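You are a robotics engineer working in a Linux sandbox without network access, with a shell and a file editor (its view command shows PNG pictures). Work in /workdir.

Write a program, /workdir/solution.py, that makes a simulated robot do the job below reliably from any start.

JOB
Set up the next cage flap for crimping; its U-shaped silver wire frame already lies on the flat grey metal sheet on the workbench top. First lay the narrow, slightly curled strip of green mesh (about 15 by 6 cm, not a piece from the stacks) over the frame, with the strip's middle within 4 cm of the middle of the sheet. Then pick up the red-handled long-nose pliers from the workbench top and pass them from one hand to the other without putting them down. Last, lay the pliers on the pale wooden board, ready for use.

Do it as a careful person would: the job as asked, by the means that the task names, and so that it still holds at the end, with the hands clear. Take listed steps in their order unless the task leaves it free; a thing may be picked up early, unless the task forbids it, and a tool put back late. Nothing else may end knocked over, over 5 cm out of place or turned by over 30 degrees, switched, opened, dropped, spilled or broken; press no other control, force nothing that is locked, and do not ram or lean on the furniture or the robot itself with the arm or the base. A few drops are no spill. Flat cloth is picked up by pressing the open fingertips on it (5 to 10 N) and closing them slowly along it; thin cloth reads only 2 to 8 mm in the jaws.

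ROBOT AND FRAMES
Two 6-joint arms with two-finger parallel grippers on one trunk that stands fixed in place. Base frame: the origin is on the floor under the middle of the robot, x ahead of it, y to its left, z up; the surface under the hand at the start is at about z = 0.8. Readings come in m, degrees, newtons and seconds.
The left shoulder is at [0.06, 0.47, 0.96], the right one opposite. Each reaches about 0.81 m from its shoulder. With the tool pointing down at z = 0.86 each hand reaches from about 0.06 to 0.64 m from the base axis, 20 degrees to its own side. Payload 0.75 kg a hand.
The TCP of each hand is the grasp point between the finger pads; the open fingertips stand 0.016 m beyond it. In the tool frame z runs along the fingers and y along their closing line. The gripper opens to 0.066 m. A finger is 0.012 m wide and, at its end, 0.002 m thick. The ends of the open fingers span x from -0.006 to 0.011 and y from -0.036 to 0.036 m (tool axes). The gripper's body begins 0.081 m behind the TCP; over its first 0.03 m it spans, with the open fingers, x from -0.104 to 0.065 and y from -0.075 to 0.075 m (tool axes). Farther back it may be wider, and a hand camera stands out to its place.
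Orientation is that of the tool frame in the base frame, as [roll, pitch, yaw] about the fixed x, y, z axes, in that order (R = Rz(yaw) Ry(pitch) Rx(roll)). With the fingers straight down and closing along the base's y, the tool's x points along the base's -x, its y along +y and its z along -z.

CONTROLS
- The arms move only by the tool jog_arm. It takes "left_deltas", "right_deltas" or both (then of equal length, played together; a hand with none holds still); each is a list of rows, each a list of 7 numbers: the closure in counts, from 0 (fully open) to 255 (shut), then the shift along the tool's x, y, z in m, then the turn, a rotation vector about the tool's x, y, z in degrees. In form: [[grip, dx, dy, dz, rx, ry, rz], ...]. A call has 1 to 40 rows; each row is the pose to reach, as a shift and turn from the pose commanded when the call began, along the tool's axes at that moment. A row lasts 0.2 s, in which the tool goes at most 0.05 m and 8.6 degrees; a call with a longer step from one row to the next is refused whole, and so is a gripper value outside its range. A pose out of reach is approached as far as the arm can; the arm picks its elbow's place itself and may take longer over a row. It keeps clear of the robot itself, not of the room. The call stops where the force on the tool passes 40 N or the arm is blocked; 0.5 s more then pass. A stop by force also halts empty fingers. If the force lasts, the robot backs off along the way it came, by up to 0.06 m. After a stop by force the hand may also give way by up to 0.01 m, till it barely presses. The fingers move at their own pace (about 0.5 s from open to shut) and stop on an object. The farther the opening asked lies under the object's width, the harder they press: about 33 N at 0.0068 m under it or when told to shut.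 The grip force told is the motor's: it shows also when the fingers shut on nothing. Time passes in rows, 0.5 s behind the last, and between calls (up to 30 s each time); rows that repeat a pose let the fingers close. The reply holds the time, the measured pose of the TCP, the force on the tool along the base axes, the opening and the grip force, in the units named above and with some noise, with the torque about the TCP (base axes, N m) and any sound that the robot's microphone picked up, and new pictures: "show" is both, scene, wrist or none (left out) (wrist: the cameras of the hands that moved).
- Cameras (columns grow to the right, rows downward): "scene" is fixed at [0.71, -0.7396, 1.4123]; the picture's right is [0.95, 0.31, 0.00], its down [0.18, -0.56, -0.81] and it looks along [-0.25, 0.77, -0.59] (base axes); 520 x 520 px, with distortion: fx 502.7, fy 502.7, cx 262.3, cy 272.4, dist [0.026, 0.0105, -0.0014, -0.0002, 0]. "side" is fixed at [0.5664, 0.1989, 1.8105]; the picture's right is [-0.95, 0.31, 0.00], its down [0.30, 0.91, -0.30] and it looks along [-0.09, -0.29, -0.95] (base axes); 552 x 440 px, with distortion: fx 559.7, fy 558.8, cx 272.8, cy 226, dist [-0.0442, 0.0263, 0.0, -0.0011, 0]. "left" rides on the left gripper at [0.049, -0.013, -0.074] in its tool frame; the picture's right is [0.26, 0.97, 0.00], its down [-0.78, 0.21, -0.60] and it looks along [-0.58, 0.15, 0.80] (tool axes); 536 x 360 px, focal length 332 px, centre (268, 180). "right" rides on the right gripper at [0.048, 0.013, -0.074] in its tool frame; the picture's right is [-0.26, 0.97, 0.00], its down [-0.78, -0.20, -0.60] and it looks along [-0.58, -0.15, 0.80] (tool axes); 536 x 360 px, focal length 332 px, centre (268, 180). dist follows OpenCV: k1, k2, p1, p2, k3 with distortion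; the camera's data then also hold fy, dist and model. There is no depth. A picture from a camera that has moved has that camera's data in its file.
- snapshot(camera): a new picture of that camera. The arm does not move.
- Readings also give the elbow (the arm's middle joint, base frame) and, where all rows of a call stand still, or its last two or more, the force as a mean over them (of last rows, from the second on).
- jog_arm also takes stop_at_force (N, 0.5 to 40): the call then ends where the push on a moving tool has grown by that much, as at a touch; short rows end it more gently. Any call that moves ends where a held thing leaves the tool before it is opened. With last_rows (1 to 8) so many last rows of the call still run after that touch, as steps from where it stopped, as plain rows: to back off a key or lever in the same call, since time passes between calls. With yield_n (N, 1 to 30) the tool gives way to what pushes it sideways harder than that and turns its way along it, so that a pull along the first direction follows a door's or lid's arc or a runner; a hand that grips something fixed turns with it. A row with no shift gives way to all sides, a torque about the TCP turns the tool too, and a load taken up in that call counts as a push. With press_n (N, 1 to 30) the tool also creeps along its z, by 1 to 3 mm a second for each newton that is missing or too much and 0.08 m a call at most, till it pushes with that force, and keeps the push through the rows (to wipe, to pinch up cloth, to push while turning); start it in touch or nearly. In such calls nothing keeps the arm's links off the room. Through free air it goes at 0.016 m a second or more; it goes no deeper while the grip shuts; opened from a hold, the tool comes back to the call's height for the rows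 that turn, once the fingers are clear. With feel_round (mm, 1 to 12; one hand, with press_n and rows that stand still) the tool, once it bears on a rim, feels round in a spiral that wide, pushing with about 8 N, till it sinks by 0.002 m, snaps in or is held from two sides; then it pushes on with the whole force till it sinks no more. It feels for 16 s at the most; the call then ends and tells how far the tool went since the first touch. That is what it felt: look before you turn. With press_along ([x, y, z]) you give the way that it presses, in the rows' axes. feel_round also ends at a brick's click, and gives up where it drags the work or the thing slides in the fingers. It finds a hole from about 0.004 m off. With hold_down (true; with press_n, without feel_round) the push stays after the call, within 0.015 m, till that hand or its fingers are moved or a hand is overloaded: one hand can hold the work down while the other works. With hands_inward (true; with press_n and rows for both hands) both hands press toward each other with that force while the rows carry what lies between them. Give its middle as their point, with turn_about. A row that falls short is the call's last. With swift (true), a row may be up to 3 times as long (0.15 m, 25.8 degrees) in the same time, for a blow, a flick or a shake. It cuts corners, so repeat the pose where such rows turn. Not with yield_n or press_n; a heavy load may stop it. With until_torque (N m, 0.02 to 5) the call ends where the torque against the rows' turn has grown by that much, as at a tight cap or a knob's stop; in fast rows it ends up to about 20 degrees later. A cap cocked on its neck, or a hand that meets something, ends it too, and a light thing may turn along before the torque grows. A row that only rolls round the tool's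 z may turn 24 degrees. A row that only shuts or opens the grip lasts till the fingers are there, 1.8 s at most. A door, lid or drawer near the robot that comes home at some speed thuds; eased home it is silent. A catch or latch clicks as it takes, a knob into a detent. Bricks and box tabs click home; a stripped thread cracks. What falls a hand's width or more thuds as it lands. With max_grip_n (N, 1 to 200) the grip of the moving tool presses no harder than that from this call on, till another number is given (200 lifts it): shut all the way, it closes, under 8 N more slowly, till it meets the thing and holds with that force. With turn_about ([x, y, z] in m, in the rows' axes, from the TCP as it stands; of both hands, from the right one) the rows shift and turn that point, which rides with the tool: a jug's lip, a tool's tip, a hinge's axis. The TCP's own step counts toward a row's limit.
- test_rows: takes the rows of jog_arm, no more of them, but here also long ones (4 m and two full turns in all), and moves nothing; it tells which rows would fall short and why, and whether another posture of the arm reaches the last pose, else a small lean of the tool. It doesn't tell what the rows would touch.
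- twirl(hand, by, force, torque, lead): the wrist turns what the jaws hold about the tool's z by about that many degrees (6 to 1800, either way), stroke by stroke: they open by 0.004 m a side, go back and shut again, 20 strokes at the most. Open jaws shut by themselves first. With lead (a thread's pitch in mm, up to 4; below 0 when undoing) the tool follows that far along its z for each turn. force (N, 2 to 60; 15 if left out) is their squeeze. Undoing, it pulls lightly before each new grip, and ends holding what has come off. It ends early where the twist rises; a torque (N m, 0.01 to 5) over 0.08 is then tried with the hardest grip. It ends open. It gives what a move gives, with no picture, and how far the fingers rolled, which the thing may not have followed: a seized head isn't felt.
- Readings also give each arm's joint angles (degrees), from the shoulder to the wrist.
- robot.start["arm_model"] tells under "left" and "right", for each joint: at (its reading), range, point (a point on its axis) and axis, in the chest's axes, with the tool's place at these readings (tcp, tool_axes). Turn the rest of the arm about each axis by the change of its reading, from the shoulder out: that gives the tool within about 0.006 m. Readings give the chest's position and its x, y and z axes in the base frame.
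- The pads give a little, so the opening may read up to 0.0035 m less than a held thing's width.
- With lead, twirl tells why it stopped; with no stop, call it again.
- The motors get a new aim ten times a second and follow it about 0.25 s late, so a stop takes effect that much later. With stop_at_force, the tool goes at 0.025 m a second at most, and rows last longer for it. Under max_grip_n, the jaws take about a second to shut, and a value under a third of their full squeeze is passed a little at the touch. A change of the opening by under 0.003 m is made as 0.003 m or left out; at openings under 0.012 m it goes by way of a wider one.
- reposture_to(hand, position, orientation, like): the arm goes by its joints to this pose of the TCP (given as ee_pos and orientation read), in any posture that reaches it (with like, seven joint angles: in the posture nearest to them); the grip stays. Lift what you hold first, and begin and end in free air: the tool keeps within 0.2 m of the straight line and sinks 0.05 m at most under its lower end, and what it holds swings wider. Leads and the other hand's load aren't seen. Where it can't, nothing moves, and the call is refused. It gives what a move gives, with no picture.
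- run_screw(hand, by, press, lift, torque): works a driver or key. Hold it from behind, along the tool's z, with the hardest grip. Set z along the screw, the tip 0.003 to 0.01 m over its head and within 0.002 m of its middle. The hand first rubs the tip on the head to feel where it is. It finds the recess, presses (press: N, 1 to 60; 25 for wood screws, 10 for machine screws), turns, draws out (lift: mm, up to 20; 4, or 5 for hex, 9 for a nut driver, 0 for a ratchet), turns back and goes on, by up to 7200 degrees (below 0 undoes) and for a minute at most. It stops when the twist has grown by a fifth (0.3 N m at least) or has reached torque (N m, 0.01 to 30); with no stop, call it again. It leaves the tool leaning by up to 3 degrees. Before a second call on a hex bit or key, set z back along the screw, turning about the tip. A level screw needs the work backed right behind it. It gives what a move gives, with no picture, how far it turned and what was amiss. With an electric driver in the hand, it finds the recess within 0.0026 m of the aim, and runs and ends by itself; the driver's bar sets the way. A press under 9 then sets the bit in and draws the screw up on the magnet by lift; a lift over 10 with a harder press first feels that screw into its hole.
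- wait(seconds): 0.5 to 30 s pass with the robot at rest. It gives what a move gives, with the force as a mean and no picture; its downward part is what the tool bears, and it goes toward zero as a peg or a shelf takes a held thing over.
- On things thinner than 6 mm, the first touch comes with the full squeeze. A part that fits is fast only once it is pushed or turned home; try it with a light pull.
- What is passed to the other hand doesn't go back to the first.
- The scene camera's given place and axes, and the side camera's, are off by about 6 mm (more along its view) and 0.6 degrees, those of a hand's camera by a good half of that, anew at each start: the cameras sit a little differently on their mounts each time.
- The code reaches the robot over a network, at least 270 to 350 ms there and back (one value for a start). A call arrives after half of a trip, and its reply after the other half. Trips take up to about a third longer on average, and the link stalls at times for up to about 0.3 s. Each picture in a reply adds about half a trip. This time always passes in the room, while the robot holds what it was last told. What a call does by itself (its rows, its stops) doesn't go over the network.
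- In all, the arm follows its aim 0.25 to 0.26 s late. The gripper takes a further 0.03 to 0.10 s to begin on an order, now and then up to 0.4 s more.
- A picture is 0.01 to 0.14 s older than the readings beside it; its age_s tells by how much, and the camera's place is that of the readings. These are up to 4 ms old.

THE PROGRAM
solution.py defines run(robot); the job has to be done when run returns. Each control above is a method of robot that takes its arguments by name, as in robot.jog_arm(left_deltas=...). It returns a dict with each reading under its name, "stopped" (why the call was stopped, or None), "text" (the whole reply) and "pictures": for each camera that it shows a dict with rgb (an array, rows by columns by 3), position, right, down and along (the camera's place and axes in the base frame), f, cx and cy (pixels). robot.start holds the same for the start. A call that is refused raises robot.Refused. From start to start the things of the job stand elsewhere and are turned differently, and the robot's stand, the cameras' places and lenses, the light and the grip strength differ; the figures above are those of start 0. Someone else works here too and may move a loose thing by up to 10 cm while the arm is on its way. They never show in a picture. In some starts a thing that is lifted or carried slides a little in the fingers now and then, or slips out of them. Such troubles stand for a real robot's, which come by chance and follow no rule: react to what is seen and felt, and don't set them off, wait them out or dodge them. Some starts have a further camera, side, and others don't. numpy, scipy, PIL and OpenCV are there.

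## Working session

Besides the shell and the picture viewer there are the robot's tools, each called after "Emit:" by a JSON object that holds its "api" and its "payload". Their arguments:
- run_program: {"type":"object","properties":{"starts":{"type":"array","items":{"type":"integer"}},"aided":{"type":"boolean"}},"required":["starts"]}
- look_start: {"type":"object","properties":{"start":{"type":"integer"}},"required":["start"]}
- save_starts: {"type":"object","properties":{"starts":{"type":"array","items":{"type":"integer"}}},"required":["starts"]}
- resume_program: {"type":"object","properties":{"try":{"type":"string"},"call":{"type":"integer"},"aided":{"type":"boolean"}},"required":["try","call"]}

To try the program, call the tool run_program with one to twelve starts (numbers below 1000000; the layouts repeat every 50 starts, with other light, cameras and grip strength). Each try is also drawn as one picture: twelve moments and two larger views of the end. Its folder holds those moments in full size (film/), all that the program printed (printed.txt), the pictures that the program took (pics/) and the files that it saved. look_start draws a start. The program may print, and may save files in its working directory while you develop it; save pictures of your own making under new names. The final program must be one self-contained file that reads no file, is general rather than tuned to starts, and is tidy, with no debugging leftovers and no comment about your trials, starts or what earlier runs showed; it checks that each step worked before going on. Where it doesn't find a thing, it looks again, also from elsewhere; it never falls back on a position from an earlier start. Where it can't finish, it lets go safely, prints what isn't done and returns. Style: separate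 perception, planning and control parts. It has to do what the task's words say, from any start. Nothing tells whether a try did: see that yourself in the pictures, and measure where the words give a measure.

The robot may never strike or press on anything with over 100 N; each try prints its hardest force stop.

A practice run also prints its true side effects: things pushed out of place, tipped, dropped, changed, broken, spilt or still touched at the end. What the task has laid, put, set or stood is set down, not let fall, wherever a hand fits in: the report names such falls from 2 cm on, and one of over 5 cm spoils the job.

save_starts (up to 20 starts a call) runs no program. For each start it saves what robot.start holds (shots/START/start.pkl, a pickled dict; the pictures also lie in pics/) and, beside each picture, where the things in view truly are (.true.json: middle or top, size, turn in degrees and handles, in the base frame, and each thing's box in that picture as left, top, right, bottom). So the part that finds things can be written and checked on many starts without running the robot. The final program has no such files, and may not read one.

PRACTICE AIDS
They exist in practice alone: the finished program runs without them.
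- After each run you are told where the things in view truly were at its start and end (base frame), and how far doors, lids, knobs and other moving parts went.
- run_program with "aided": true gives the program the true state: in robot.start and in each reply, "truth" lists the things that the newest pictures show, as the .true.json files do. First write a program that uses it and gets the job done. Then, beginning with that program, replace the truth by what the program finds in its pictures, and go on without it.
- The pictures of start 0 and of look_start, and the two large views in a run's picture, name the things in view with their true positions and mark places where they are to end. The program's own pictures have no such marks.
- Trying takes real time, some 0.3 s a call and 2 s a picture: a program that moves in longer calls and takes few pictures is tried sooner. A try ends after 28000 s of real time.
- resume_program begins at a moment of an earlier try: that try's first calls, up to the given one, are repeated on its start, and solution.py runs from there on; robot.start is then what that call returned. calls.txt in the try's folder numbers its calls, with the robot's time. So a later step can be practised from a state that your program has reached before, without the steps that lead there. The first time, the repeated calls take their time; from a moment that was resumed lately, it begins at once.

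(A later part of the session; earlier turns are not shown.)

```bash
cd /workdir; cat src/c_calib.py src/d_see.py
```

```text
# ======================================================================================
# Perception: where the hands and cameras truly are, from the seams between the planks
# ======================================================================================

PLANK_WIDTH = 0.10
FULL_OPENING = 0.066
TIP_OUTLINE = np.array([[0.0107, 0.0344, 0.0073], [0.0078, 0.034, 0.016], [-0.0028, 0.034, 0.016],
                        [-0.0045, 0.034, 0.0052]])


def bench_grid(x_range, y_range, step, z=BENCH_Z):
    """Points of a level grid: rows run along x, columns along y."""
    step_x, step_y = np.broadcast_to(step, 2)
    x, y = np.meshgrid(np.arange(*x_range, step_x), np.arange(*y_range, step_y), indexing="ij")
    return np.stack([x, y, np.full_like(x, z)], axis=-1)


def seam_points(view):
    """Bench points that lie on a thin pale line with wood on both sides."""
    x, y, z = view.pose.p
    if z - BENCH_Z > 0.45:
        grid = bench_grid((0.2, 0.9), (-0.5, 0.5), (0.002, 0.001))
    else:
        span = np.clip(3.5 * (z - BENCH_Z), 0.3, 0.6)
        grid = bench_grid((x - span, x + span), (y - span, y + span), (0.002, 0.001))
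    side = 6
    seen = view.sample(np.ones(view.rgb.shape[:2], np.float32), grid) > 0.99
    seen = cv2.erode(seen.astype(np.uint8), np.ones((3, 2 * side + 5), np.uint8)) > 0
    top = cv2.GaussianBlur(view.sample(view.rgb, grid).astype(np.float32), (0, 0), 1.0)
    log = np.log(top + 8)
    green, warmth = log[..., 1], log[..., 0] - log[..., 2]
    ridge = green - np.maximum(np.roll(green, side, 1), np.roll(green, -side, 1))
    wooden = np.minimum(np.roll(warmth, side, 1), np.roll(warmth, -side, 1)) > 0.12
    crest = (green >= np.roll(green, 1, 1)) & (green > np.roll(green, -1, 1))
    i, j = np.nonzero(seen & wooden & crest & (ridge > 0.15) & (warmth > 0.03))
    offsets = np.arange(-side, side + 1)
    profile = top[i[:, None], np.clip(j[:, None] + offsets, 0, top.shape[1] - 1), 1]
    base = np.maximum(profile[:, :1], profile[:, -1:])
    weight = np.clip(profile - 0.7 * base - 0.3 * profile[:, side:side + 1], 0, None)
    return grid[i, j, :2] + np.outer(0.001 * (weight @ offsets) / (weight.sum(1) + 1e-9), [0, 1])


def find_seams(view):
    """Each seam in the picture, best first, as the camera's rays to two points of it."""
    points, seams = seam_points(view), []
    while len(points) >= 20 and len(seams) < 10:
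        x, y = points[:, 0] - view.pose.p[0], points[:, 1] - view.pose.p[1]
        votes, line = 0, None
        for slope in np.arange(-0.3, 0.3, 0.005):
            counts = np.bincount(np.round((y - slope * x + 3.0) / 0.001).astype(int))
            counts = np.convolve(counts, np.ones(3), "same")
            if counts.max() > votes:
                votes, line = counts.max(), (slope, counts.argmax() * 0.001 - 3.0)
        if votes < 20:
            break
        for width in (0.002, 0.0015):
            miss = np.abs(y - np.polyval(line, x))
            line = np.polyfit(x[miss < width], y[miss < width], 1)
        ends = np.percentile(x[miss < width], [10, 90])
        rays = np.c_[ends, np.polyval(line, ends), [BENCH_Z - view.pose.p[2]] * 2] @ view.pose.R
        seams.append(rays / np.linalg.norm(rays, axis=1, keepdims=True))
        points = points[miss > 0.008]
    return seams


def tip_outline(side):
    """Outline of a fully open finger's end in the tool frame; side is the sign of its y."""
    return TIP_OUTLINE * [1, side, 1]


def find_tip(shade, outline):
    """By how many pixels a fingertip lies off its expected outline, in a picture of log brightness."""
    reach, total = 28, 0.0
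    shifts = np.mgrid[-reach:reach:0.5, -reach:reach:0.5].astype(np.float32)
    for a, b in zip(outline[:-1], outline[1:]):
        normal = np.array([b[1] - a[1], a[0] - b[0]]) / np.linalg.norm(b - a)
        normal *= np.sign(normal @ (a + b - 2 * outline.mean(axis=0)))
        edge = sum(side * cv2.remap(shade, shifts[1] + np.float32(u), shifts[0] + np.float32(v), cv2.INTER_LINEAR)
                   for side in (1, -1) for u, v in np.linspace(a, b, 10)[1:-1] + 1.2 * side * normal)
        total = total + np.sqrt(np.maximum(edge / 8, 0))
    row, column = np.unravel_index(np.argmax(total), total.shape)
    return shifts[::-1, row, column] if total[row, column] > 1.2 else None


class Calibration:
    """Estimates each arm's joint offsets, sag and camera seat from the seams and the fingertips.

    The seams run along x, one plank apart. The state holds where one of them lies and, for each
    hand, six joint offsets, six sag factors, and a turn and a shift of the camera in the tool frame.
    """

    HAND_SPREAD = np.r_[1.2, 1.2, 1.2, 3.0, 3.0, 3.0, 0.0, 0.7, 1.5, 1.5, 1.5, 0.0,
                        [0.4] * 3, [0.0035] * 3] + 1e-6
    HAND_JITTER = np.r_[[0.15] * 3, [0.0006] * 3]
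    FIXED_JITTER = np.r_[[0.7] * 3, [0.008] * 3]
    RAY_NOISE = 0.002
    TIP_NOISE = 0.8

    def __init__(self, start, models):
        self.models = models
        self.mounts = {}
        for hand in HANDS:
            read = Pose(np.array(start[f"{hand}_ee_pos"]), Rotation.from_euler(
                "xyz", start[f"{hand}_orientation"], degrees=True).as_matrix())
            self.mounts[hand] = read.inverse() @ View(start["pictures"][hand]).pose
        self.slots = {"left": slice(1, 19), "right": slice(19, 37)}
        self.spread = np.r_[1.0, self.HAND_SPREAD, self.HAND_SPREAD]
        self.state = np.zeros(37)
        self.covariance = np.diag(self.spread ** 2)
        self.shots, self.tips = [], []

    def offsets(self, hand, angles):
        """True minus read joint angles, and each joint's lever for the hand's weight."""
        tool, axes, points = self.models[hand].chain(angles)
        levers = np.sum(np.cross(tool.p - points, -UP) * axes, axis=1)
        own = self.state[self.slots[hand]]
        return own[:6] + own[6:12] * levers, levers

    def tool(self, hand, angles):
        return self.models[hand].pose(angles + self.offsets(hand, angles)[0])

    def readings_for(self, hand, pose):
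        """The angles that the joints read when the tool truly has this pose."""
        true = self.models[hand].solve(pose)
        return true - self.offsets(hand, true)[0]

    def mount(self, hand):
        own, given = self.state[self.slots[hand]], self.mounts[hand]
        return Pose(given.p + own[15:18], rot(own[12:15]) @ given.R)

    def camera(self, hand, angles):
        """The camera's pose, and how its turn and its shift from the seams depend on the state."""
        offsets, levers = self.offsets(hand, angles)
        tool, axes, points = self.models[hand].chain(angles + offsets)
        pose = tool @ self.mount(hand)
        joints = np.vstack([axes.T, np.radians(np.cross(axes, pose.p - points)).T])
        jacobian = np.zeros((6, len(self.state)))
        jacobian[4, 0] = -1.0
        jacobian[:, self.slots[hand]] = np.hstack([joints, joints * levers, np.kron(np.eye(2), tool.R)])
        return pose, jacobian

    def misses(self, pose, seams):
        """Angles (rad) by which rays miss their seams, and their slopes in the camera's turn and shift."""
        values, slopes = [], []
        for rays, index in seams:
            to_seam = np.array([0.0, self.state[0] + index * PLANK_WIDTH - pose.p[1], BENCH_Z - pose.p[2]])
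            normal = np.cross([1.0, 0.0, 0.0], to_seam) / np.linalg.norm(to_seam)
            for ray in rays @ pose.R.T:
                values.append(normal @ ray)
                slopes.append(np.r_[np.radians(np.cross(ray, normal)),
                                    normal * (to_seam @ ray) / (to_seam @ to_seam)])
        return np.array(values), np.array(slopes)

    def adjust(self, pose, doubt, seams):
        """The likeliest camera pose for these numbered seams, and its chi-square."""
        change, moved, cost = np.zeros(6), pose, 0.0
        for _ in range(3 if seams else 0):
            values, slopes = self.misses(moved, seams)
            surprise = slopes @ change - values
            noise = slopes @ doubt @ slopes.T + self.RAY_NOISE ** 2 * np.eye(len(values))
            weighted = np.linalg.solve(noise, surprise)
            change, cost = doubt @ slopes.T @ weighted, surprise @ weighted
            moved = Pose(pose.p + change[3:], rot(change[:3]) @ pose.R)
        return moved, cost

    @staticmethod
    def seam_y(pose, rays):
        directions = rays @ pose.R.T
        return np.mean(pose.p[1] + directions[:, 1] * (BENCH_Z - pose.p[2]) / directions[:, 2])

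    def number(self, pose, doubt, found):
        """Give the found lines their seam numbers and drop those that are no seams."""
        best_score, best = 0.0, []
        for skip, slip in itertools.product((0, 1), (0, -1, 1)):
            taken, moved, cost = [], pose, 0.0
            for rays in found[skip:]:
                index = round((self.seam_y(moved, rays) - self.state[0]) / PLANK_WIDTH)
                trial = taken + [(rays, index + (0 if taken else slip))]
                trial_pose, trial_cost = self.adjust(pose, doubt, trial)
                if trial_cost < cost + 14:
                    taken, moved, cost = trial, trial_pose, trial_cost
            if 15 * len(taken) - cost > best_score:
                best_score, best = 15 * len(taken) - cost, taken
        return best

    def tip_miss(self, hand, picture, point, pixel):
        """By how much a point of the tool misses its pixel, and how that depends on the state."""
        mount, design = self.mount(hand), np.zeros((2, len(self.state)))
        miss = View(picture, mount).project(point) - pixel
        for k, step in enumerate(1e-5 * np.eye(6)):
            moved = View(picture, Pose(mount.p + step[3:], rot(step[:3]) @ mount.R))
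            design[:, self.slots[hand].start + 12 + k] = (moved.project(point) - pixel - miss) / 1e-5
        return miss, design

    def refit(self):
        for _ in range(2):
            normal = np.diag(self.spread ** -2.0)
            pull = -normal @ self.state
            for hand, angles, seams in self.shots:
                pose, jacobian = self.camera(hand, angles)
                values, slopes = self.misses(pose, seams)
                noise = (slopes * self.HAND_JITTER ** 2) @ slopes.T + self.RAY_NOISE ** 2 * np.eye(len(values))
                design = slopes @ jacobian
                normal += design.T @ np.linalg.solve(noise, design)
                pull -= design.T @ np.linalg.solve(noise, values)
            for hand, picture, point, pixel in self.tips:
                miss, design = self.tip_miss(hand, picture, point, pixel)
                normal += design.T @ design / self.TIP_NOISE ** 2
                pull -= design.T @ miss / self.TIP_NOISE ** 2
            self.covariance = np.linalg.inv(normal)
            self.state += self.covariance @ pull

    def learn(self, hand, angles, picture):
        """Take in a hand camera's picture, made with the hand free in the air."""
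        pose, jacobian = self.camera(hand, angles)
        found = find_seams(View(picture, pose))
        if found and not self.shots:
            self.state[0] = self.seam_y(pose, found[0])
        doubt = jacobian @ self.covariance @ jacobian.T + np.diag(self.HAND_JITTER ** 2)
        seams = self.number(pose, doubt, found)
        if seams:
            self.shots.append((hand, angles, seams))
            self.refit()

    def learn_tips(self, hand, pictures):
        """Take in where the open fingertips are; the mean of several pictures blurs all else away."""
        shade = np.mean([np.log(p["rgb"].mean(axis=2, dtype=np.float32) + 8) for p in pictures], axis=0)
        shade = cv2.GaussianBlur(shade, (0, 0), 0.8)
        for _ in range(2):
            view = View(pictures[0], self.mount(hand))
            self.tips = [tip for tip in self.tips if tip[0] != hand]
            for side in (1, -1):
                shift = find_tip(shade, view.project(tip_outline(side)))
                middle = tip_outline(side)[1:3].mean(axis=0)
                if shift is not None:
                    self.tips.append((hand, pictures[0], middle, view.project(middle) + shift))
            self.refit()

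    def fixed_view(self, picture):
        """A fixed camera's view, its pose set right by the seams."""
        view, doubt = View(picture), np.diag(self.FIXED_JITTER ** 2)
        if not self.shots:
            return view
        seams = self.number(view.pose, doubt, find_seams(view))
        return View(picture, self.adjust(view.pose, doubt, seams)[0])


# ======================================================================================
# Perception: the things on the bench
# ======================================================================================

BENCH_AREA = ((0.16, 0.92), (-0.50, 0.50))
MAP_STEP = 0.0045
WOOD_TONE = np.array([0.24, 0.0, -0.21], np.float32)
CUBE = np.array(list(itertools.product((-1.0, 1.0), repeat=3)))
FINGER = np.array([[x, y, 0.017] for x in (-0.004, 0.010) for y in (0.0, 0.004)]
                  + [[x, y, -0.05] for x in (-0.018, 0.027) for y in (0.0, 0.035)])
GRIPPER = np.array([[x, y, z] for x, y, z in [(-0.104, 0.03, -0.10), (-0.09, 0.03, -0.14), (0.077, 0.035, -0.10),
                                              (0.06, 0.035, -0.14), (0.025, 0.075, -0.08), (-0.025, 0.075, -0.08),
                                              (0.03, 0.06, -0.05), (-0.02, 0.06, -0.05)] for y in (y, -y)])


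def fingers(tool, opening):
    return [tool.apply((FINGER + [0, opening / 2, 0]) * [1, side, 1]) for side in (1, -1)]


def arm_parts(calibration, hand, angles, opening):
    """Sets of points whose hulls together cover an arm."""
    tool = calibration.tool(hand, angles)
    shoulder, elbow, wrist = calibration.models[hand].chain(angles)[2][[1, 2, 4]]
    spine = np.vstack([np.linspace(shoulder, elbow, 5), np.linspace(elbow, wrist, 5), tool.apply([[0, 0, -0.13]])])
    return fingers(tool, opening) + [tool.apply(GRIPPER)] + [point + 0.045 * CUBE for point in spine]


class Sight(View):
    """A view that knows which of its pixels the robot itself covers."""

    def __init__(self, picture, pose, parts):
        super().__init__(picture, pose)
        self.tones = np.log(cv2.GaussianBlur(self.rgb.astype(np.float32), (0, 0), 0.6) + 8)
        self.clear = np.ones(self.rgb.shape[:2], np.float32)
        for part in parts:
            if np.all((part - self.pose.p) @ self.pose.R[:, 2] > 0.005):
                cv2.fillConvexPoly(self.clear, cv2.convexHull(self.project(part).round().astype(np.int32)), 0)
        self.clear = cv2.erode(self.clear, np.ones((5, 5)), borderValue=0)
        grid = bench_grid((0.3, 0.8), (-0.4, 0.4), 0.01)
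        tones = self.sample(self.tones, grid)
        wood = tones[(self.sample(self.clear, grid) > 0.99) & (wood_cue(tones) > 0.5)]
        if len(wood) > 50:
            wood = wood[yellowness(wood) < np.percentile(yellowness(wood), 20) + 0.06]
            self.tones += WOOD_TONE - np.median(wood, axis=0)
        else:
            self.tones -= np.median(self.tones[..., 1])


def ramp(values, zero, one):
    return np.clip((values - zero) / (one - zero), 0, 1)


def warmth(tones):
    return tones[..., 0] - tones[..., 1]


def yellowness(tones):
    return tones[..., 1] - tones[..., 2] - warmth(tones)


def wood_cue(tones):
    return ramp(warmth(tones), 0.10, 0.18) * ramp(warmth(tones), 0.7, 0.5)


def sheet_cue(tones):
    return ramp(np.abs(warmth(tones) + 0.02), 0.17, 0.11) * ramp(tones[..., 1], -1.3, -0.9)


def board_cue(tones):
    """Wood of a yellower hue than the bench's, or so bright that it looks white."""
    yellow = ramp(yellowness(tones), 0.0, 0.05) * ramp(warmth(tones), 0.02, 0.06) * ramp(tones[..., 1], -0.6, -0.3)
    white = ramp(np.abs(warmth(tones) - 0.01), 0.1, 0.06) * ramp(tones[..., 1], 0.15, 0.4)
    return np.maximum(yellow, white)


def red_cue(tones):
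    """Red, also where a sheen turns it toward purple."""
    blueness = np.minimum(tones[..., 2] - tones[..., 1] + 0.2, 0.6)
    return ramp(np.minimum(warmth(tones) + blueness, 4 * warmth(tones)), 0.45, 0.75)


def wire_cue(tones):
    """Thin lines that are both greener and darker than what lies round them."""
    kernel = np.ones((5, 5), np.uint8)
    greener = cv2.morphologyEx(warmth(tones), cv2.MORPH_BLACKHAT, kernel)
    darker = cv2.morphologyEx(tones[..., 0], cv2.MORPH_BLACKHAT, kernel)
    return np.clip(np.minimum(4 * greener, 3 * darker), 0, 1)


def mesh_cue(tones):
    """Wires close together, with the bench or the sheet showing through."""
    return ramp(cv2.blur(wire_cue(tones), (9, 9)), 0.04, 0.12) * ramp(cv2.blur(warmth(tones), (9, 9)), -0.25, -0.15)


def silver_cue(tones):
    """Thin lines that are brighter than what lies round them and, unlike the seams, not warm."""
    brighter = cv2.morphologyEx(tones[..., 2], cv2.MORPH_TOPHAT, np.ones((5, 5), np.uint8))
    return ramp(brighter, 0.1, 0.3) * ramp(tones[..., 0] - tones[..., 2], 0.15, 0.05)


def evidence(sights, cue, grid):
    """The cue on a grid, from -1 to 1 and mostly by the sharpest sights; 0 where none sees."""
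    total, weight = 0.0, 1e-9
    for sight in sights:
        offset = (grid - sight.pose.p).astype(np.float32)
        sharpness = sight.focal[0] ** 2 * 1e-6 * np.abs(offset[..., 2]) / np.sum(offset ** 2, axis=-1) ** 1.5
        share = (sight.sample(sight.clear, grid) > 0.99) * sharpness ** 2
        total = total + share * (2 * cue(sight.sample(sight.tones, grid)) - 1)
        weight = weight + share
    return (total / weight).astype(np.float32)


@dataclass(frozen=True)
class Pattern:
    """How a thing looks from above: its cue shows at the inner points and not at the outer ones."""
    cue: object
    height: float
    inner: np.ndarray
    outer: np.ndarray
    enough: float
    period: float = 180.0
    arch: float = 0.0

    def kernel(self, turn, step, half):
        kernel = np.zeros((2 * half + 1, 2 * half + 1), np.float32)
        for points, weight in ((self.inner, 0.5), (self.outer, -0.5)):
            cells = np.round(points @ rot([0, 0, turn])[:2, :2].T / step).astype(int) + half
            np.add.at(kernel, tuple(cells.T), weight / len(points))
        return kernel

    def match(self, sights, frame, reach, step, turns):
        """The best pose within reach of a frame and at these turns from it, and its score (1 at best)."""
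        half = int(np.linalg.norm(self.outer, axis=1).max() / step) + 2
        spans = np.round(np.broadcast_to(reach, 2) / step).astype(int)
        u, v = step * np.mgrid[-half - spans[0]:half + spans[0] + 1, -half - spans[1]:half + spans[1] + 1]
        surface = np.stack([u, v, -self.arch * np.minimum((2 * u / STRIP_SIZE[0]) ** 2, 1.0)], axis=-1)
        image = cv2.GaussianBlur(evidence(sights, self.cue, frame.apply(surface)), (0, 0), 0.8)
        found = []
        for turn in turns:
            scores = cv2.matchTemplate(image, self.kernel(turn, step, half), cv2.TM_CCORR)
            _, score, _, (column, row) = cv2.minMaxLoc(scores)
            found.append((score, turn, *((row, column) - spans) * step))
        score, turn, du, dv = max(found)
        return frame @ flat_pose(du, dv, 0.0, turn), score

    def search(self, sights, near=None, reach=0.15):
        """The best pose on the whole bench, or within reach of a place, and its score."""
        if near is None:
            near, reach = np.mean(BENCH_AREA, axis=1), np.ptp(BENCH_AREA, axis=1) / 2
        frame = flat_pose(near[0], near[1], BENCH_Z + self.height, 0.0)
        pose, _ = self.match(sights, frame, reach, 0.0015, np.arange(0.0, self.period, 7.5))
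        return self.match(sights, pose, 0.012, 0.0015, np.arange(-6.0, 6.1, 1.0))


def lattice(us, vs):
    return np.array(list(itertools.product(us, vs)))


def block(size, spacing=0.002):
    """Points that fill a rectangle about the origin."""
    return lattice(*(np.linspace(-side / 2, side / 2, int(side / spacing) + 1) for side in size))


def slab_pattern(cue, height, size, rim, enough):
    around = block(size + 2 * rim)
    return Pattern(cue, height, block(size - 0.002), around[np.any(np.abs(around) > size / 2 + 0.001, axis=1)], enough)


def grid_pattern():
    """The strip wire by wire: the cue shows on the wires, and neither between nor beside them."""
    long_wires, cross_wires = MESH_PITCH * np.arange(-2, 3), MESH_PITCH * np.arange(-5.5, 6)
    along, across = np.arange(-0.071, 0.072, 0.001), np.arange(-0.029, 0.030, 0.001)
    gaps = np.r_[MESH_PITCH * np.arange(-2.5, 3), -3 * MESH_PITCH, 3 * MESH_PITCH]
    return Pattern(wire_cue, 0.0133, np.vstack([lattice(along, long_wires), lattice(cross_wires, across)]),
                   np.vstack([lattice(along, gaps), lattice(MESH_PITCH * np.r_[-6.5, -6:7, 6.5], across)]),
                   0.1, arch=0.0127)


def handle_balls(hinge=0.0):
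    """Balls that make up the two red handles, in the pliers' frame; the second swings on the hinge."""
    u = np.linspace(HANDLE[0, 0], HANDLE[-1, 0], 36)
    v, radii = (np.interp(-u, -HANDLE[:, 0], HANDLE[:, k]) for k in (1, 2))
    fixed = np.c_[u, v, 0 * u]
    return np.vstack([fixed, fixed * [1, -1, 1] @ rot([0, 0, -hinge]).T]), np.r_[radii, radii]


def handles_pattern():
    centres, radii = handle_balls()
    points = block((0.24, 0.08), 0.001)
    gap = np.min(np.linalg.norm(points[:, None] - centres[:, :2], axis=2) - radii, axis=1)
    return Pattern(red_cue, PLIERS_HEIGHT, points[gap < 0], points[(gap > 0.002) & (gap < 0.012)], 0.35, 360.0)


SHEET_SIZE = np.array([0.25, 0.185])
BOARD_SIZE, BOARD_HEIGHT = np.array([0.24, 0.14]), 0.015
STRIP_SIZE, MESH_PITCH = np.array([0.146, 0.061]), 0.0127
PLIERS_HEIGHT, HANDLE_FLATNESS = 0.007, 0.72
HANDLE = np.array([[-0.0307, -0.0118, 0.0053], [-0.038, -0.0143, 0.0045], [-0.056, -0.0188, 0.0050],
                   [-0.073, -0.0207, 0.0049], [-0.0955, -0.0203, 0.0042]])
HANDLES_MIDDLE = np.array([-0.06, 0.0, 0.0])
SHEET = slab_pattern(sheet_cue, 0.002, SHEET_SIZE, 0.02, 0.5)
BOARD = slab_pattern(board_cue, BOARD_HEIGHT, BOARD_SIZE, 0.02, 0.45)
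STRIP = slab_pattern(mesh_cue, 0.009, STRIP_SIZE, 0.02, 0.4)
STRIP_WIRES = grid_pattern()
PLIERS = handles_pattern()
COVERED_WIRE = slab_pattern(silver_cue, 0.003, STRIP_SIZE - 0.006, 0.004, 0.0)
PATTERNS = {"sheet": SHEET, "board": BOARD, "strip": STRIP, "pliers": PLIERS}


def fit_strip(sight, guess, reach):
    """The strip's pose from its wires, near a guess; None if they aren't there."""
    pose, score = STRIP_WIRES.match([sight], guess, reach, 0.001, np.arange(-5.0, 5.1, 1.0))
    if score < STRIP_WIRES.enough:
        return None
    return STRIP_WIRES.match([sight], pose, 0.002, 0.0006, np.arange(-1.0, 1.1, 0.5))[0]


def red_outline(sight):
    """Rays along the outlines of red patches, but for where the robot or the picture's edge cuts them."""
    red = ((red_cue(sight.tones) > 0.5) & (sight.clear > 0)).astype(np.uint8)
    outlines = cv2.findContours(cv2.morphologyEx(red, cv2.MORPH_CLOSE, np.ones((3, 3))),
                                cv2.RETR_EXTERNAL, cv2.CHAIN_APPROX_NONE)[0]
    pixels = np.vstack([np.zeros((0, 2), int)] + [line[:, 0] for line in outlines if len(line) > 15])
    pixels = pixels[cv2.erode(sight.clear, np.ones((5, 5)))[pixels[:, 1], pixels[:, 0]] > 0]
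    return sight.rays(pixels.astype(float)) if len(pixels) else np.zeros((0, 3))


def outline_misses(pose, hinge, sight, rays):
    """By how much rays pass outside the handles, and how far along them that is."""
    centres, radii = handle_balls(hinge)
    squash = np.array([1.0, 1.0, HANDLE_FLATNESS])
    to_centres = centres - pose.inverse().apply(sight.pose.p) * squash
    directions = rays @ pose.R * squash
    along = directions @ to_centres.T / np.linalg.norm(directions, axis=1, keepdims=True)
    misses = np.sqrt(np.maximum(np.sum(to_centres ** 2, axis=1) - along ** 2, 1e-12)) - radii
    return misses.min(axis=1), np.linalg.norm(to_centres, axis=1).mean()


def redness(pose, hinge, sights):
    """Of the handles' points that these sights should show, the share that is red."""
    points = pose.apply(handle_balls(hinge)[0])[None]
    seen = np.array([sight.sample(sight.clear, points)[0] > 0.99 for sight in sights])
    red = np.array([red_cue(sight.sample(sight.tones, points))[0] > 0.5 for sight in sights])
    return (seen & red).sum() / max(seen.sum(), 20)


def fit_pliers(sights, guess, shift_spread, turn_spread):
    """The pliers' pose from the handles' outlines, near a guess with this spread; None if they aren't there."""
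    spread = np.r_[np.broadcast_to(shift_spread, 3), np.broadcast_to(turn_spread, 3), 2.0]
    outlines = [(sight, red_outline(sight)) for sight in sights]
    middle = guess.apply(HANDLES_MIDDLE)

    def unpack(state):
        change = state * spread
        turn = rot(change[3:6])
        return Pose(middle + change[:3] + turn @ (guess.p - middle), turn @ guess.R), change[6]

    def residuals(state, chosen, slack):
        parts = [state]
        for sight, rays in chosen:
            misses, distance = outline_misses(*unpack(state), sight, rays)
            misses = misses / np.hypot(slack, distance / sight.focal[0])
            parts.append(0.5 * np.sign(misses) * np.sqrt(np.log1p(misses ** 2)))
        return np.concatenate(parts)

    state = np.zeros(7)
    for slack, gate in ((0.006, 0.03), (0.002, 0.012), (0.0004, 0.005)):
        near = [(sight, rays[outline_misses(*unpack(state), sight, rays)[0] < gate]) for sight, rays in outlines]
        chosen = [(sight, rays[::len(rays) // 150 + 1]) for sight, rays in near if len(rays) > 20]
        state = least_squares(residuals, state, args=(chosen, slack), max_nfev=20).x
    pose, hinge = unpack(state)
    return pose if redness(pose, hinge, sights) > 0.6 else None


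def covers(pose, size, points):
    """How far inside a level rectangle each point is; below zero for those outside."""
    return np.min(size / 2 - np.abs(pose.inverse().apply(points)[..., :2]), axis=-1)


def clutter_heights(sights, things):
    """A map of what else stands on the bench: wires count as low, and all that isn't wood as tall."""
    grid = bench_grid(*BENCH_AREA, MAP_STEP / 3, BENCH_Z + 0.003)
    wires = cv2.dilate((evidence(sights, silver_cue, grid) > -0.3).astype(np.uint8), np.ones((3, 3)))
    tall = cv2.blur(evidence(sights, wood_cue, grid), (11, 11)) < -0.01
    heights = np.where(tall, 0.25, 0.004 * wires)
    for name, size in (("sheet", SHEET_SIZE), ("board", BOARD_SIZE), ("strip", STRIP_SIZE), ("pliers", (0.2, 0.06))):
        own = covers(things[name], np.array(size), grid) > -0.025
        heights[own] = 0.004 * wires[own] if name == "sheet" else 0.0
    heights[grid[..., 0] < things["sheet"].p[0] - SHEET_SIZE[0] / 2] = 0.0
    return heights[::3, ::3]
```

```bash
cd /workdir; cat src/e_plan.py src/f_rig.py
```

```text
# ======================================================================================
# Planning
# ======================================================================================

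OTHER = {"left": "right", "right": "left"}
TOOL_POINTS = np.vstack([*fingers(flat_pose(0, 0, 0, 0), 0.026), GRIPPER, (GRIPPER + [0.003, 0, 0.016]) / 2,
                         [0, 0, -0.22] + 0.05 * CUBE])
PLIERS_POINTS = np.array([[u, side * v, -PLIERS_HEIGHT] for side in (1, -1) for u, v in
                          [(0.052, 0.002), (0.025, 0.006), (0.0, 0.01), (-0.03, 0.017), (-0.065, 0.026), (-0.1, 0.025)]])
PLIERS_MIDDLE = np.array([-0.024, 0.0, 0.0])
STRIP_POINTS = np.c_[block(STRIP_SIZE, 0.03), np.full(15, -STRIP_WIRES.height)]
PASS_HEIGHT = BENCH_Z + 0.068
PASS_ANGLE = 88.0


@dataclass(frozen=True)
class Site:
    """A place to grip the pliers and the way that the fingers lean there, in the pliers' frame."""
    u: float
    v: float
    direction: float
    opening: float
    tilts: tuple
    dislike: float = 0.0


@dataclass(frozen=True)
class Grip:
    hand: str
    site: Site
    tilt: float
    skew: float = 0.0

    @cached_property
    def hold(self):
        """The tool's pose in the pliers' frame; the fingers' lowest corner is level with their underside."""
        axes = tool_axes(self.site.direction + self.skew, self.tilt)
        pad, corner = axes @ [0.005, 0.0, 0.011], axes @ [0.010, 0.0, 0.016]
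        return Pose(np.array([self.site.u - pad[0], self.site.v - pad[1], -PLIERS_HEIGHT - corner[2]]), axes)


# Two hands fit on one handle if they lean away from each other, and each holds the pliers level.
END = Site(-0.075, -0.0203, 5.0, 0.026, (20, 30, 38, 44, 50, 56))
NECK = Site(-0.043, -0.0138, 194.0, 0.021, (20, 32, 38, 44, 51))
# Gripped at an end, the pliers stay on the bench and can be slid to where a hand can pick them up.
SLIDE_TILTS = (10, 20, 30, 38, 44, 50, 54, 57)
SLIDE_SITES = (Site(0.030, 0.0, 180.0, 0.028, SLIDE_TILTS), Site(0.040, 0.0, 180.0, 0.026, SLIDE_TILTS, 0.3),
               Site(0.047, 0.0, 180.0, 0.024, SLIDE_TILTS, 1.0), Site(-0.088, -0.0205, 0.0, 0.028, SLIDE_TILTS),
               Site(-0.088, 0.0205, 0.0, 0.028, SLIDE_TILTS, 1.0))


def strip_hold(direction, tilt):
    """The tool's pose in the strip's frame: a finger on each long edge, at the crown of its arch."""
    axes = tool_axes(direction, tilt)
    return Pose(-axes @ [0.0025, 0.0, 0.007], axes)


def best(options, what):
    """The option of least cost, from pairs of cost and option."""
    cost, option = min(options, key=lambda pair: pair[0], default=(np.inf, None))
    if not np.isfinite(cost):
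        raise Trouble(f"there is no way to {what}")
    return option


class Planner:
    """Chooses hands, grips and poses for the bench as it stands; each choice has a cost."""

    def __init__(self, calibration, things, clutter, moving=None):
        self.calibration, self.things = calibration, things
        grid = bench_grid(*BENCH_AREA, MAP_STEP / 3)[::3, ::3]
        heights = clutter
        for name, size, height in (("sheet", SHEET_SIZE, 0.003), ("board", BOARD_SIZE, BOARD_HEIGHT),
                                   ("strip", STRIP_SIZE, 0.02)):
            if name != moving:
                heights = np.maximum(heights, height * (covers(things[name], size, grid) > 0))
        self.heights = cv2.dilate(heights, np.ones((7, 7)))
        self.layings = {}

    def ground(self, points):
        cells = ((points[:, :2] - np.min(BENCH_AREA, axis=1)) / MAP_STEP).astype(int)
        return self.heights[tuple(np.clip(cells, 0, np.array(self.heights.shape) - 1).T)]

    def crowding(self, points):
        """The cost of points that reach down into things on the bench."""
        ground = self.ground(points)
        return 0.5 * np.sum((ground > 0) * ramp(ground + BENCH_Z - points[:, 2], -0.004, 0.006))

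    def strain(self, hand, pose):
        """The cost of an arm that is near full stretch, near a joint's end or near a straight wrist."""
        model = self.calibration.models[hand]
        if model.slack(pose) <= 0.001:
            return np.inf
        angles = self.calibration.readings_for(hand, pose)
        _, _, elbow, roll, pitch, spin = angles
        if not model.in_range(angles, 1.0) or pitch < 6:
            return np.inf
        return (4 * ramp(elbow, 45, 10) ** 2 + ramp(elbow, 130, 165) + ramp(pitch, 25, 6) + ramp(pitch, 110, 126)
                + ramp(max(abs(roll), abs(spin)), 130, 175))

    def effort(self, hand, pose):
        strain = self.strain(hand, pose)
        return strain + self.crowding(pose.apply(TOOL_POINTS)) if np.isfinite(strain) else strain

    def viewpoint(self, hand, target, distance, direction=None):
        """A pose from which the hand's camera sees a place well, between and above the fingertips."""
        outward = bearing(target - self.calibration.models[hand].shoulder)
        mount = self.calibration.mount(hand)
        ray = mount.R @ [0.0, -0.15, 1.0]
        seen = mount.p + np.outer(np.array([1.0, 1.2, 1.5, 2.0]) * distance, ray / np.linalg.norm(ray))
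        options = []
        for turn, tilt, (farther, point) in itertools.product((0, 25, -25, 50, -50), range(-10, 51, 10), enumerate(seen)):
            axes = tool_axes((outward if direction is None else direction) + turn, tilt)
            pose = Pose(target - axes @ point, axes)
            if pose.p[2] > target[2] + 0.075:
                cost = abs(turn) / 30 + abs(tilt - 5) / 30 + 0.6 * farther + self.strain(hand, pose)
                options.append((cost + 0.2 * self.crowding(pose.apply(TOOL_POINTS)), pose))
        return best(options, f"look at {target.round(2)} with the {hand} hand")

    def strip_move(self, goal):
        """The hand, its hold and where it lays the strip: at the goal, else where the other hand gets on with it."""
        strip, options = self.things["strip"], []
        midway = [flat_pose(x, y, BENCH_Z + STRIP_WIRES.height, yaw) for x, y, yaw in itertools.product(
            (0.36, 0.42), np.arange(-0.15, 0.16, 0.03), range(0, 360, 45))]
        midway = [pose for pose in midway if not self.ground(pose.apply(STRIP_POINTS)).any()
                  and np.linalg.norm(pose.p - strip.p) > 0.04]
        for hand, direction, tilt in itertools.product(HANDS, (0, 180), (0, -10, 10, 20, 30, 40)):
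            hold = strip_hold(direction, tilt)
            cost = self.strain(hand, strip @ hold) + abs(tilt) / 25
            if np.isfinite(cost):
                options += [(cost + self.effort(hand, pose @ hold), (hand, hold, pose))
                            for pose in (goal, goal @ flat_pose(0, 0, 0, 180))]
                options += [(cost + 6 + self.strain(hand, pose @ hold) + 10 * np.linalg.norm(pose.p - goal.p),
                             (hand, hold, pose)) for pose in midway]
        return best(options, "bring the strip to the sheet")

    @cached_property
    def board_places(self):
        """Poses of the pliers on the board, with a cost for nearness to its edges, least first."""
        board, places = self.things["board"], []
        for du, dv, yaw in itertools.product(np.arange(-0.09, 0.091, 0.015), np.arange(-0.03, 0.031, 0.015), range(0, 360, 15)):
            pose = board @ flat_pose(du, dv, PLIERS_HEIGHT, yaw) @ flat_pose(*-PLIERS_MIDDLE, 0)
            margin = covers(board, BOARD_SIZE, pose.apply(PLIERS_POINTS)).min()
            if margin > 0.004:
                places.append((2 * ramp(margin, 0.035, 0.0) ** 2 + 15 * np.hypot(du, dv), pose))
        return sorted(places, key=lambda place: place[0])

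    def laying(self, grip):
        """The cost of laying the pliers on the board with this grip, and the pose to lay them in."""
        if grip not in self.layings:
            found = (np.inf, None)
            for cost, pose in self.board_places:
                if cost < found[0]:
                    found = min(found, (cost + self.effort(grip.hand, pose @ grip.hold), pose), key=lambda pair: pair[0])
            self.layings[grip] = found
        return self.layings[grip]

    def taking(self, grip):
        """The cost of going on with the other hand from this grip, and that hand's grip."""
        site = NECK if grip.site == END else END
        grips = [Grip(OTHER[grip.hand], site, tilt) for tilt in site.tilts if tilt + grip.tilt >= PASS_ANGLE]
        return min([(self.laying(other)[0] + abs(other.tilt - 44) / 20, other) for other in grips],
                   key=lambda pair: pair[0], default=(np.inf, None))

    def meeting(self, giving, taking):
        """Where the pliers change hands: in easy reach of both, and over the bare bench."""
        side, options = 1 if giving.hand == "right" else -1, []
        for x, y, direction in itertools.product(np.arange(0.36, 0.57, 0.04), np.arange(-0.15, 0.16, 0.025), range(60, 121, 10)):
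            pose = flat_pose(x, y, PASS_HEIGHT, side * direction - giving.site.direction)
            cost = self.strain(giving.hand, pose @ giving.hold) + self.strain(taking.hand, pose @ taking.hold)
            if np.isfinite(cost):
                tool = pose @ taking.hold
                cost += self.strain(taking.hand, tool.shifted(-0.045 * tool.R[:, 2])) + abs(direction - 90) / 100
                options.append((cost + self.crowding(pose.at_height(BENCH_Z + 0.007).apply(PLIERS_POINTS)) / 2, pose))
        return best(options, "pass the pliers from hand to hand")

    def sliding(self, grip, goal):
        """The tool's poses while it slides the pliers to a goal, standing up straighter as it goes; None if it can't."""
        start, shares = self.things["pliers"], np.linspace(0, 1, 13)
        short = wrap(goal.yaw - start.yaw)
        found = (np.inf, None)
        for turn, last_tilt in itertools.product((short, short - 360 * np.sign(short)), (grip.tilt, 40, 30, 15)):
            if last_tilt <= grip.tilt and abs(turn) < 220:
                places = [flat_pose(*start.p + share * (goal.p - start.p), start.yaw + share * turn) for share in shares]
                poses = [place @ replace(grip, tilt=grip.tilt + share * (last_tilt - grip.tilt)).hold
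                         for place, share in zip(places, shares)]
                efforts = [self.effort(grip.hand, pose) for pose in poses]
                if np.isfinite(sum(efforts)):
                    angles = [self.calibration.readings_for(grip.hand, pose) for pose in poses]
                    scrapes = [self.crowding(place.apply(PLIERS_POINTS)) for place in places]
                    cost = np.mean(efforts) + 3 * np.mean(scrapes) + (grip.tilt - last_tilt) / 60
                    if np.abs(np.diff(angles, axis=0)).max() < 35 and cost < found[0]:
                        found = (cost, poses)
        return found

    def slide(self, hand, onward):
        """The cost, grip and way of sliding the pliers toward where this hand can pick them up."""
        pliers = self.things["pliers"]
        grips = [Grip(hand, site, tilt, skew) for site in SLIDE_SITES for tilt in site.tilts for skew in (0, 15, -15, 30, -30, 45, -45)]
        costs = [self.effort(hand, pliers @ grip.hold) + grip.site.dislike + abs(grip.skew) / 20 + ramp(grip.tilt, 40, 60)
                 for grip in grips]
        chosen = [(costs[k], grips[k]) for k in np.argsort(costs)[:3] if np.isfinite(costs[k])]
        if not chosen:
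            return np.inf, None, None
        places = [flat_pose(x, y, pliers.p[2], yaw) @ flat_pose(*-PLIERS_MIDDLE, 0) for x, y, yaw in itertools.product(
            np.arange(0.42, 0.67, 0.03), np.arange(-0.18, 0.19, 0.03), range(0, 360, 15))]
        places = [pose for pose in places if not self.ground(pose.apply(PLIERS_POINTS * [1.15, 1.6, 1])).any()]
        if not places:
            return np.inf, None, None
        marks = np.array([pose.apply(PLIERS_POINTS[[0, 5]]).ravel() for pose in [pliers] + places])
        apart = 6 * np.linalg.norm(marks[:, None] - marks[None, 1:], axis=2)
        picking = np.array([min(cost + 2 * self.effort(hand, pose @ grip.hold) for grip, cost in onward.items()) for pose in places])
        remaining = np.minimum(picking, 2 + np.min(2 * apart[1:] + picking, axis=1))
        found = (np.inf, None, None)
        for grip_cost, grip in chosen:
            for k in np.argsort(apart[0] + remaining)[:150]:
                cost = grip_cost + apart[0, k] + remaining[k]
                if cost < found[0] and apart[0, k] > 0.2:
                    way_cost, poses = self.sliding(grip, places[k])
                    found = min(found, (cost + way_cost, grip, poses), key=lambda option: option[0])
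        return found

    def pliers_move(self, hands, to_pass):
        """The next grip on the pliers and, if they have to be slid first, the tool's way; hands maps each to a cost."""
        options, onwards = [], {}
        for hand, dislike in hands.items():
            grips = [Grip(hand, site, tilt) for site in (END, NECK) for tilt in site.tilts]
            costs = [(self.taking if to_pass else self.laying)(grip)[0] + abs(grip.tilt - 42) / 20 for grip in grips]
            onwards[hand] = {grip: cost + dislike for grip, cost in zip(grips, costs) if np.isfinite(cost)}
            options += [(cost + self.effort(hand, self.things["pliers"] @ grip.hold), (grip, None))
                        for grip, cost in onwards[hand].items()]
        for hand, onward in onwards.items():
            if onward and min([pair[0] for pair in options]) > min(onward.values()) + 2:
                cost, grip, poses = self.slide(hand, {grip: cost for grip, cost in onward.items() if 38 <= grip.tilt <= 44} or onward)
                options.append((cost + 1.5, (grip, poses)))
        return best(options, "reach the pliers")


# ======================================================================================
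# Control: moving the arms and using the cameras
# ======================================================================================

class Arm:
    """Moves one hand to true poses, making up for its joint offsets and its friction.

    A joint trails its aim by a lag that depends on the way it last turned. The lags start from
    typical values and are measured anew whenever the hand settles in free air.
    """

    TYPICAL_LAG = np.array([[0.1, -0.3, 0.0, 0.15, 0.15, 0.15], [-0.15, -2.6, -0.7, -0.2, -0.25, -0.25]])
    LAG_GAP = np.array([[0.2, 1.5, 0.4, 0.25, 0.3, 0.25], [0.35, 3.3, 0.9, 0.6, 0.55, 0.5]])
    DEAD_BAND = np.array([0.06, 0.08, 0.12, 0.25, 0.2, 0.3])

    def __init__(self, rig, hand):
        self.rig, self.hand, self.calibration = rig, hand, rig.calibration
        self.model = rig.calibration.models[hand]
        self.closure = 0
        self.lose_track()

    @property
    def angles(self):
        reply = self.rig.reply
        return self.model.from_readings(reply[f"{self.hand}_joint angles"], reply[f"{self.hand}_ee_pos"])

    @property
    def pose(self):
        return self.calibration.tool(self.hand, self.angles)

    @property
    def width(self):
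        return self.rig.reply[f"{self.hand}_width"]

    def lose_track(self):
        """After a stop the robot's commanded pose is not known; take it to be where the arm is."""
        self.aim, self.rising = self.angles, np.ones(6, bool)
        self.lag, self.in_step = self.TYPICAL_LAG.copy(), False

    def get_in_step(self):
        """Give the robot an absolute pose that holds the arm still, so that its command is known again."""
        if self.in_step:
            return
        aim = self.angles + self.TYPICAL_LAG.mean(axis=0)
        pose = self.model.pose(aim)
        try:
            self.rig.call("reposture_to", hand=self.hand, position=pose.p.tolist(),
                          orientation=Rotation.from_matrix(pose.R).as_euler("xyz", degrees=True).tolist(),
                          like=self.model.to_readings(aim).tolist())
            self.aim = aim
        except self.rig.robot.Refused:
            pass
        self.in_step = True

    def send(self, aims, **options):
        """Command these joint aims, as rows of tool poses."""
        poses, last = [], self.aim
        for aim in aims:
            before, after = self.model.pose(last), self.model.pose(aim)
            parts = int(max(np.linalg.norm(after.p - before.p) / 0.04,
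                            np.linalg.norm(rotvec(after.R @ before.R.T)) / 7.0)) + 1
            poses += [last + (aim - last) * k / parts for k in range(1, parts + 1)]
            last = aim
        for first in range(0, len(poses), 40):
            origin = self.model.pose(self.aim).inverse()
            steps = [origin @ self.model.pose(aim) for aim in poses[first:first + 40]]
            rows = [[self.closure, *step.p.tolist(), *rotvec(step.R).tolist()] for step in steps]
            try:
                reply = self.rig.call("jog_arm", **{f"{self.hand}_deltas": rows}, **options)
            except self.rig.robot.Refused as refusal:
                self.lose_track()
                raise Trouble(f"a move of the {self.hand} hand was refused: {refusal}")
            self.aim = poses[first:first + 40][-1]
            if reply["stopped"] or "out of reach" in reply["text"]:
                self.lose_track()
                raise Trouble(f"the {self.hand} hand was stopped: {reply['stopped'] or 'out of reach'}")

    def follow(self, path):
        """Take the joints through these read angles."""
        self.get_in_step()
        at, aim, aims = self.angles, self.aim, []
        for angles in path:
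            moves = np.abs(angles - at) > self.DEAD_BAND
            self.rising = np.where(moves, angles > at, self.rising)
            at = np.where(moves, angles, at)
            aim = np.where(moves, angles + np.where(self.rising, *self.lag), aim)
            aim = np.clip(aim, self.model.low + 0.3, self.model.high - 0.3)
            aim[2] = max(aim[2], 3.0)
            aims.append(aim)
        self.send(aims)

    def swing(self, pose, load=None):
        """Go to a pose through free air, all joints turning evenly; neither hand nor load dips on the way."""
        points = TOOL_POINTS if load is None else np.vstack([TOOL_POINTS, load])
        floor = min(end.apply(points)[:, 2].min() for end in (self.pose, pose))
        start, goal = self.angles, self.calibration.readings_for(self.hand, pose)
        steps = max(np.linalg.norm(pose.p - self.pose.p) / 0.03, np.abs(goal - start).max() / 6.0)
        shares = np.linspace(0, 1, int(steps * (1.0 if load is None else 1.5)) + 3)[1:]
        path = [start + (goal - start) * (share + share ** 2 * (3 - 2 * share)) / 2 for share in shares]
        for angles in path[:-1]:
            lowest = min(self.calibration.tool(self.hand, angles).apply(points), key=lambda point: point[2])
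            lever = np.linalg.norm(lowest[:2] - self.model.shoulder[:2])
            angles[1] -= np.degrees(max(floor - 0.002 - lowest[2], 0.0) / lever)
        self.follow(path)
        self.note_lag()

    def trace(self, poses, step=0.01):
        """Go through poses in straight lines, by this much a row."""
        path = []
        for start, end in zip([self.pose] + poses, poses):
            steps = int(max(np.linalg.norm(end.p - start.p) / step,
                            np.linalg.norm(rotvec(end.R @ start.R.T)) / (300 * step))) + 1
            path += [start.toward(end, k / steps) for k in range(1, steps + 1)]
        self.follow([self.calibration.readings_for(self.hand, pose) for pose in path])

    def note_lag(self):
        typical = np.where(self.rising, *self.TYPICAL_LAG)
        lag = np.clip(self.aim - self.angles, typical - 2.5, typical + 2.5)
        gap = np.clip(np.where(self.rising, lag - self.lag[1], self.lag[0] - lag), *self.LAG_GAP)
        self.lag = np.where(self.rising, [lag, lag - gap], [lag + gap, lag])

    def settle(self, pose, level=0.002, upright=0.005, tries=3):
        """Correct the hand, which is near this pose and free in the air, until it is within these tolerances."""
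        for _ in range(tries):
            self.note_lag()
            here = self.pose
            miss, turn = here.p - pose.p, np.linalg.norm(rotvec(here.R @ pose.R.T))
            if np.linalg.norm(miss[:2]) < level and abs(miss[2]) < upright and turn < 1.5:
                return
            self.trace([pose.shifted(miss[2] * UP) if -upright < miss[2] < 0 else pose], 0.005)
        self.note_lag()

    def lower_onto(self, pose):
        """Go down to a pose that lies on the bench, pressing lightly; tells whether the hand got there."""
        for depth in (0.003, 0.01):
            self.trace([pose.shifted(-depth * UP)], 0.004)
            if self.pose.p[2] < pose.p[2] + 0.003:
                break
        return self.pose.p[2] < pose.p[2] + 0.005

    def arrive(self, pose, load=None):
        self.swing(pose, load)
        self.settle(pose)

    def open_to(self, width):
        self.get_in_step()
        self.closure = int(round(255 * (1 - np.clip(width / FULL_OPENING, 0, 1))))
        self.send([self.aim] * 2)

    def squeeze(self, force):
        """Shut the fingers with this force; tells how wide the thing between them is."""
        self.closure = 255
        self.send([self.aim] * 4, max_grip_n=force)
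        return self.width


@dataclass(frozen=True)
class Shot:
    """A picture, with each arm's angles and opening at its time."""
    camera: str
    picture: dict
    postures: dict


class Rig:
    """The robot with its newest readings, its calibration, its two arms and its cameras."""

    def __init__(self, robot):
        self.robot, self.reply = robot, robot.start
        self.calibration = Calibration(robot.start, {hand: ArmModel(robot.start, hand) for hand in HANDS})
        self.arms = {hand: Arm(self, hand) for hand in HANDS}
        self.room_cameras = [name for name in robot.start["pictures"] if name not in HANDS]
        self.room_poses = {}

    def call(self, control, **arguments):
        self.reply = getattr(self.robot, control)(**arguments)
        return self.reply

    def shoot(self, camera, learn=True):
        """Take a picture; that of an empty hand in free air also improves the calibration."""
        picture = self.robot.snapshot(camera=camera)["pictures"][camera]
        if learn and camera in HANDS:
            self.calibration.learn(camera, self.arms[camera].angles, picture)
        return Shot(camera, picture, {hand: (arm.angles, arm.width) for hand, arm in self.arms.items()})

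    def sight(self, shot):
        """A shot, placed by the calibration as it stands."""
        parts = {hand: arm_parts(self.calibration, hand, *shot.postures[hand]) for hand in HANDS}
        if shot.camera in HANDS:
            pose = self.calibration.camera(shot.camera, shot.postures[shot.camera][0])[0]
            return Sight(shot.picture, pose, parts[shot.camera][:2] + parts[OTHER[shot.camera]])
        if shot.camera not in self.room_poses:
            self.room_poses[shot.camera] = self.calibration.fixed_view(shot.picture).pose
        return Sight(shot.picture, self.room_poses[shot.camera], parts["left"] + parts["right"])

    def sights(self, shots):
        return [self.sight(shot) for shot in shots]

    def room_sights(self):
        return self.sights([self.shoot(camera) for camera in self.room_cameras])
```

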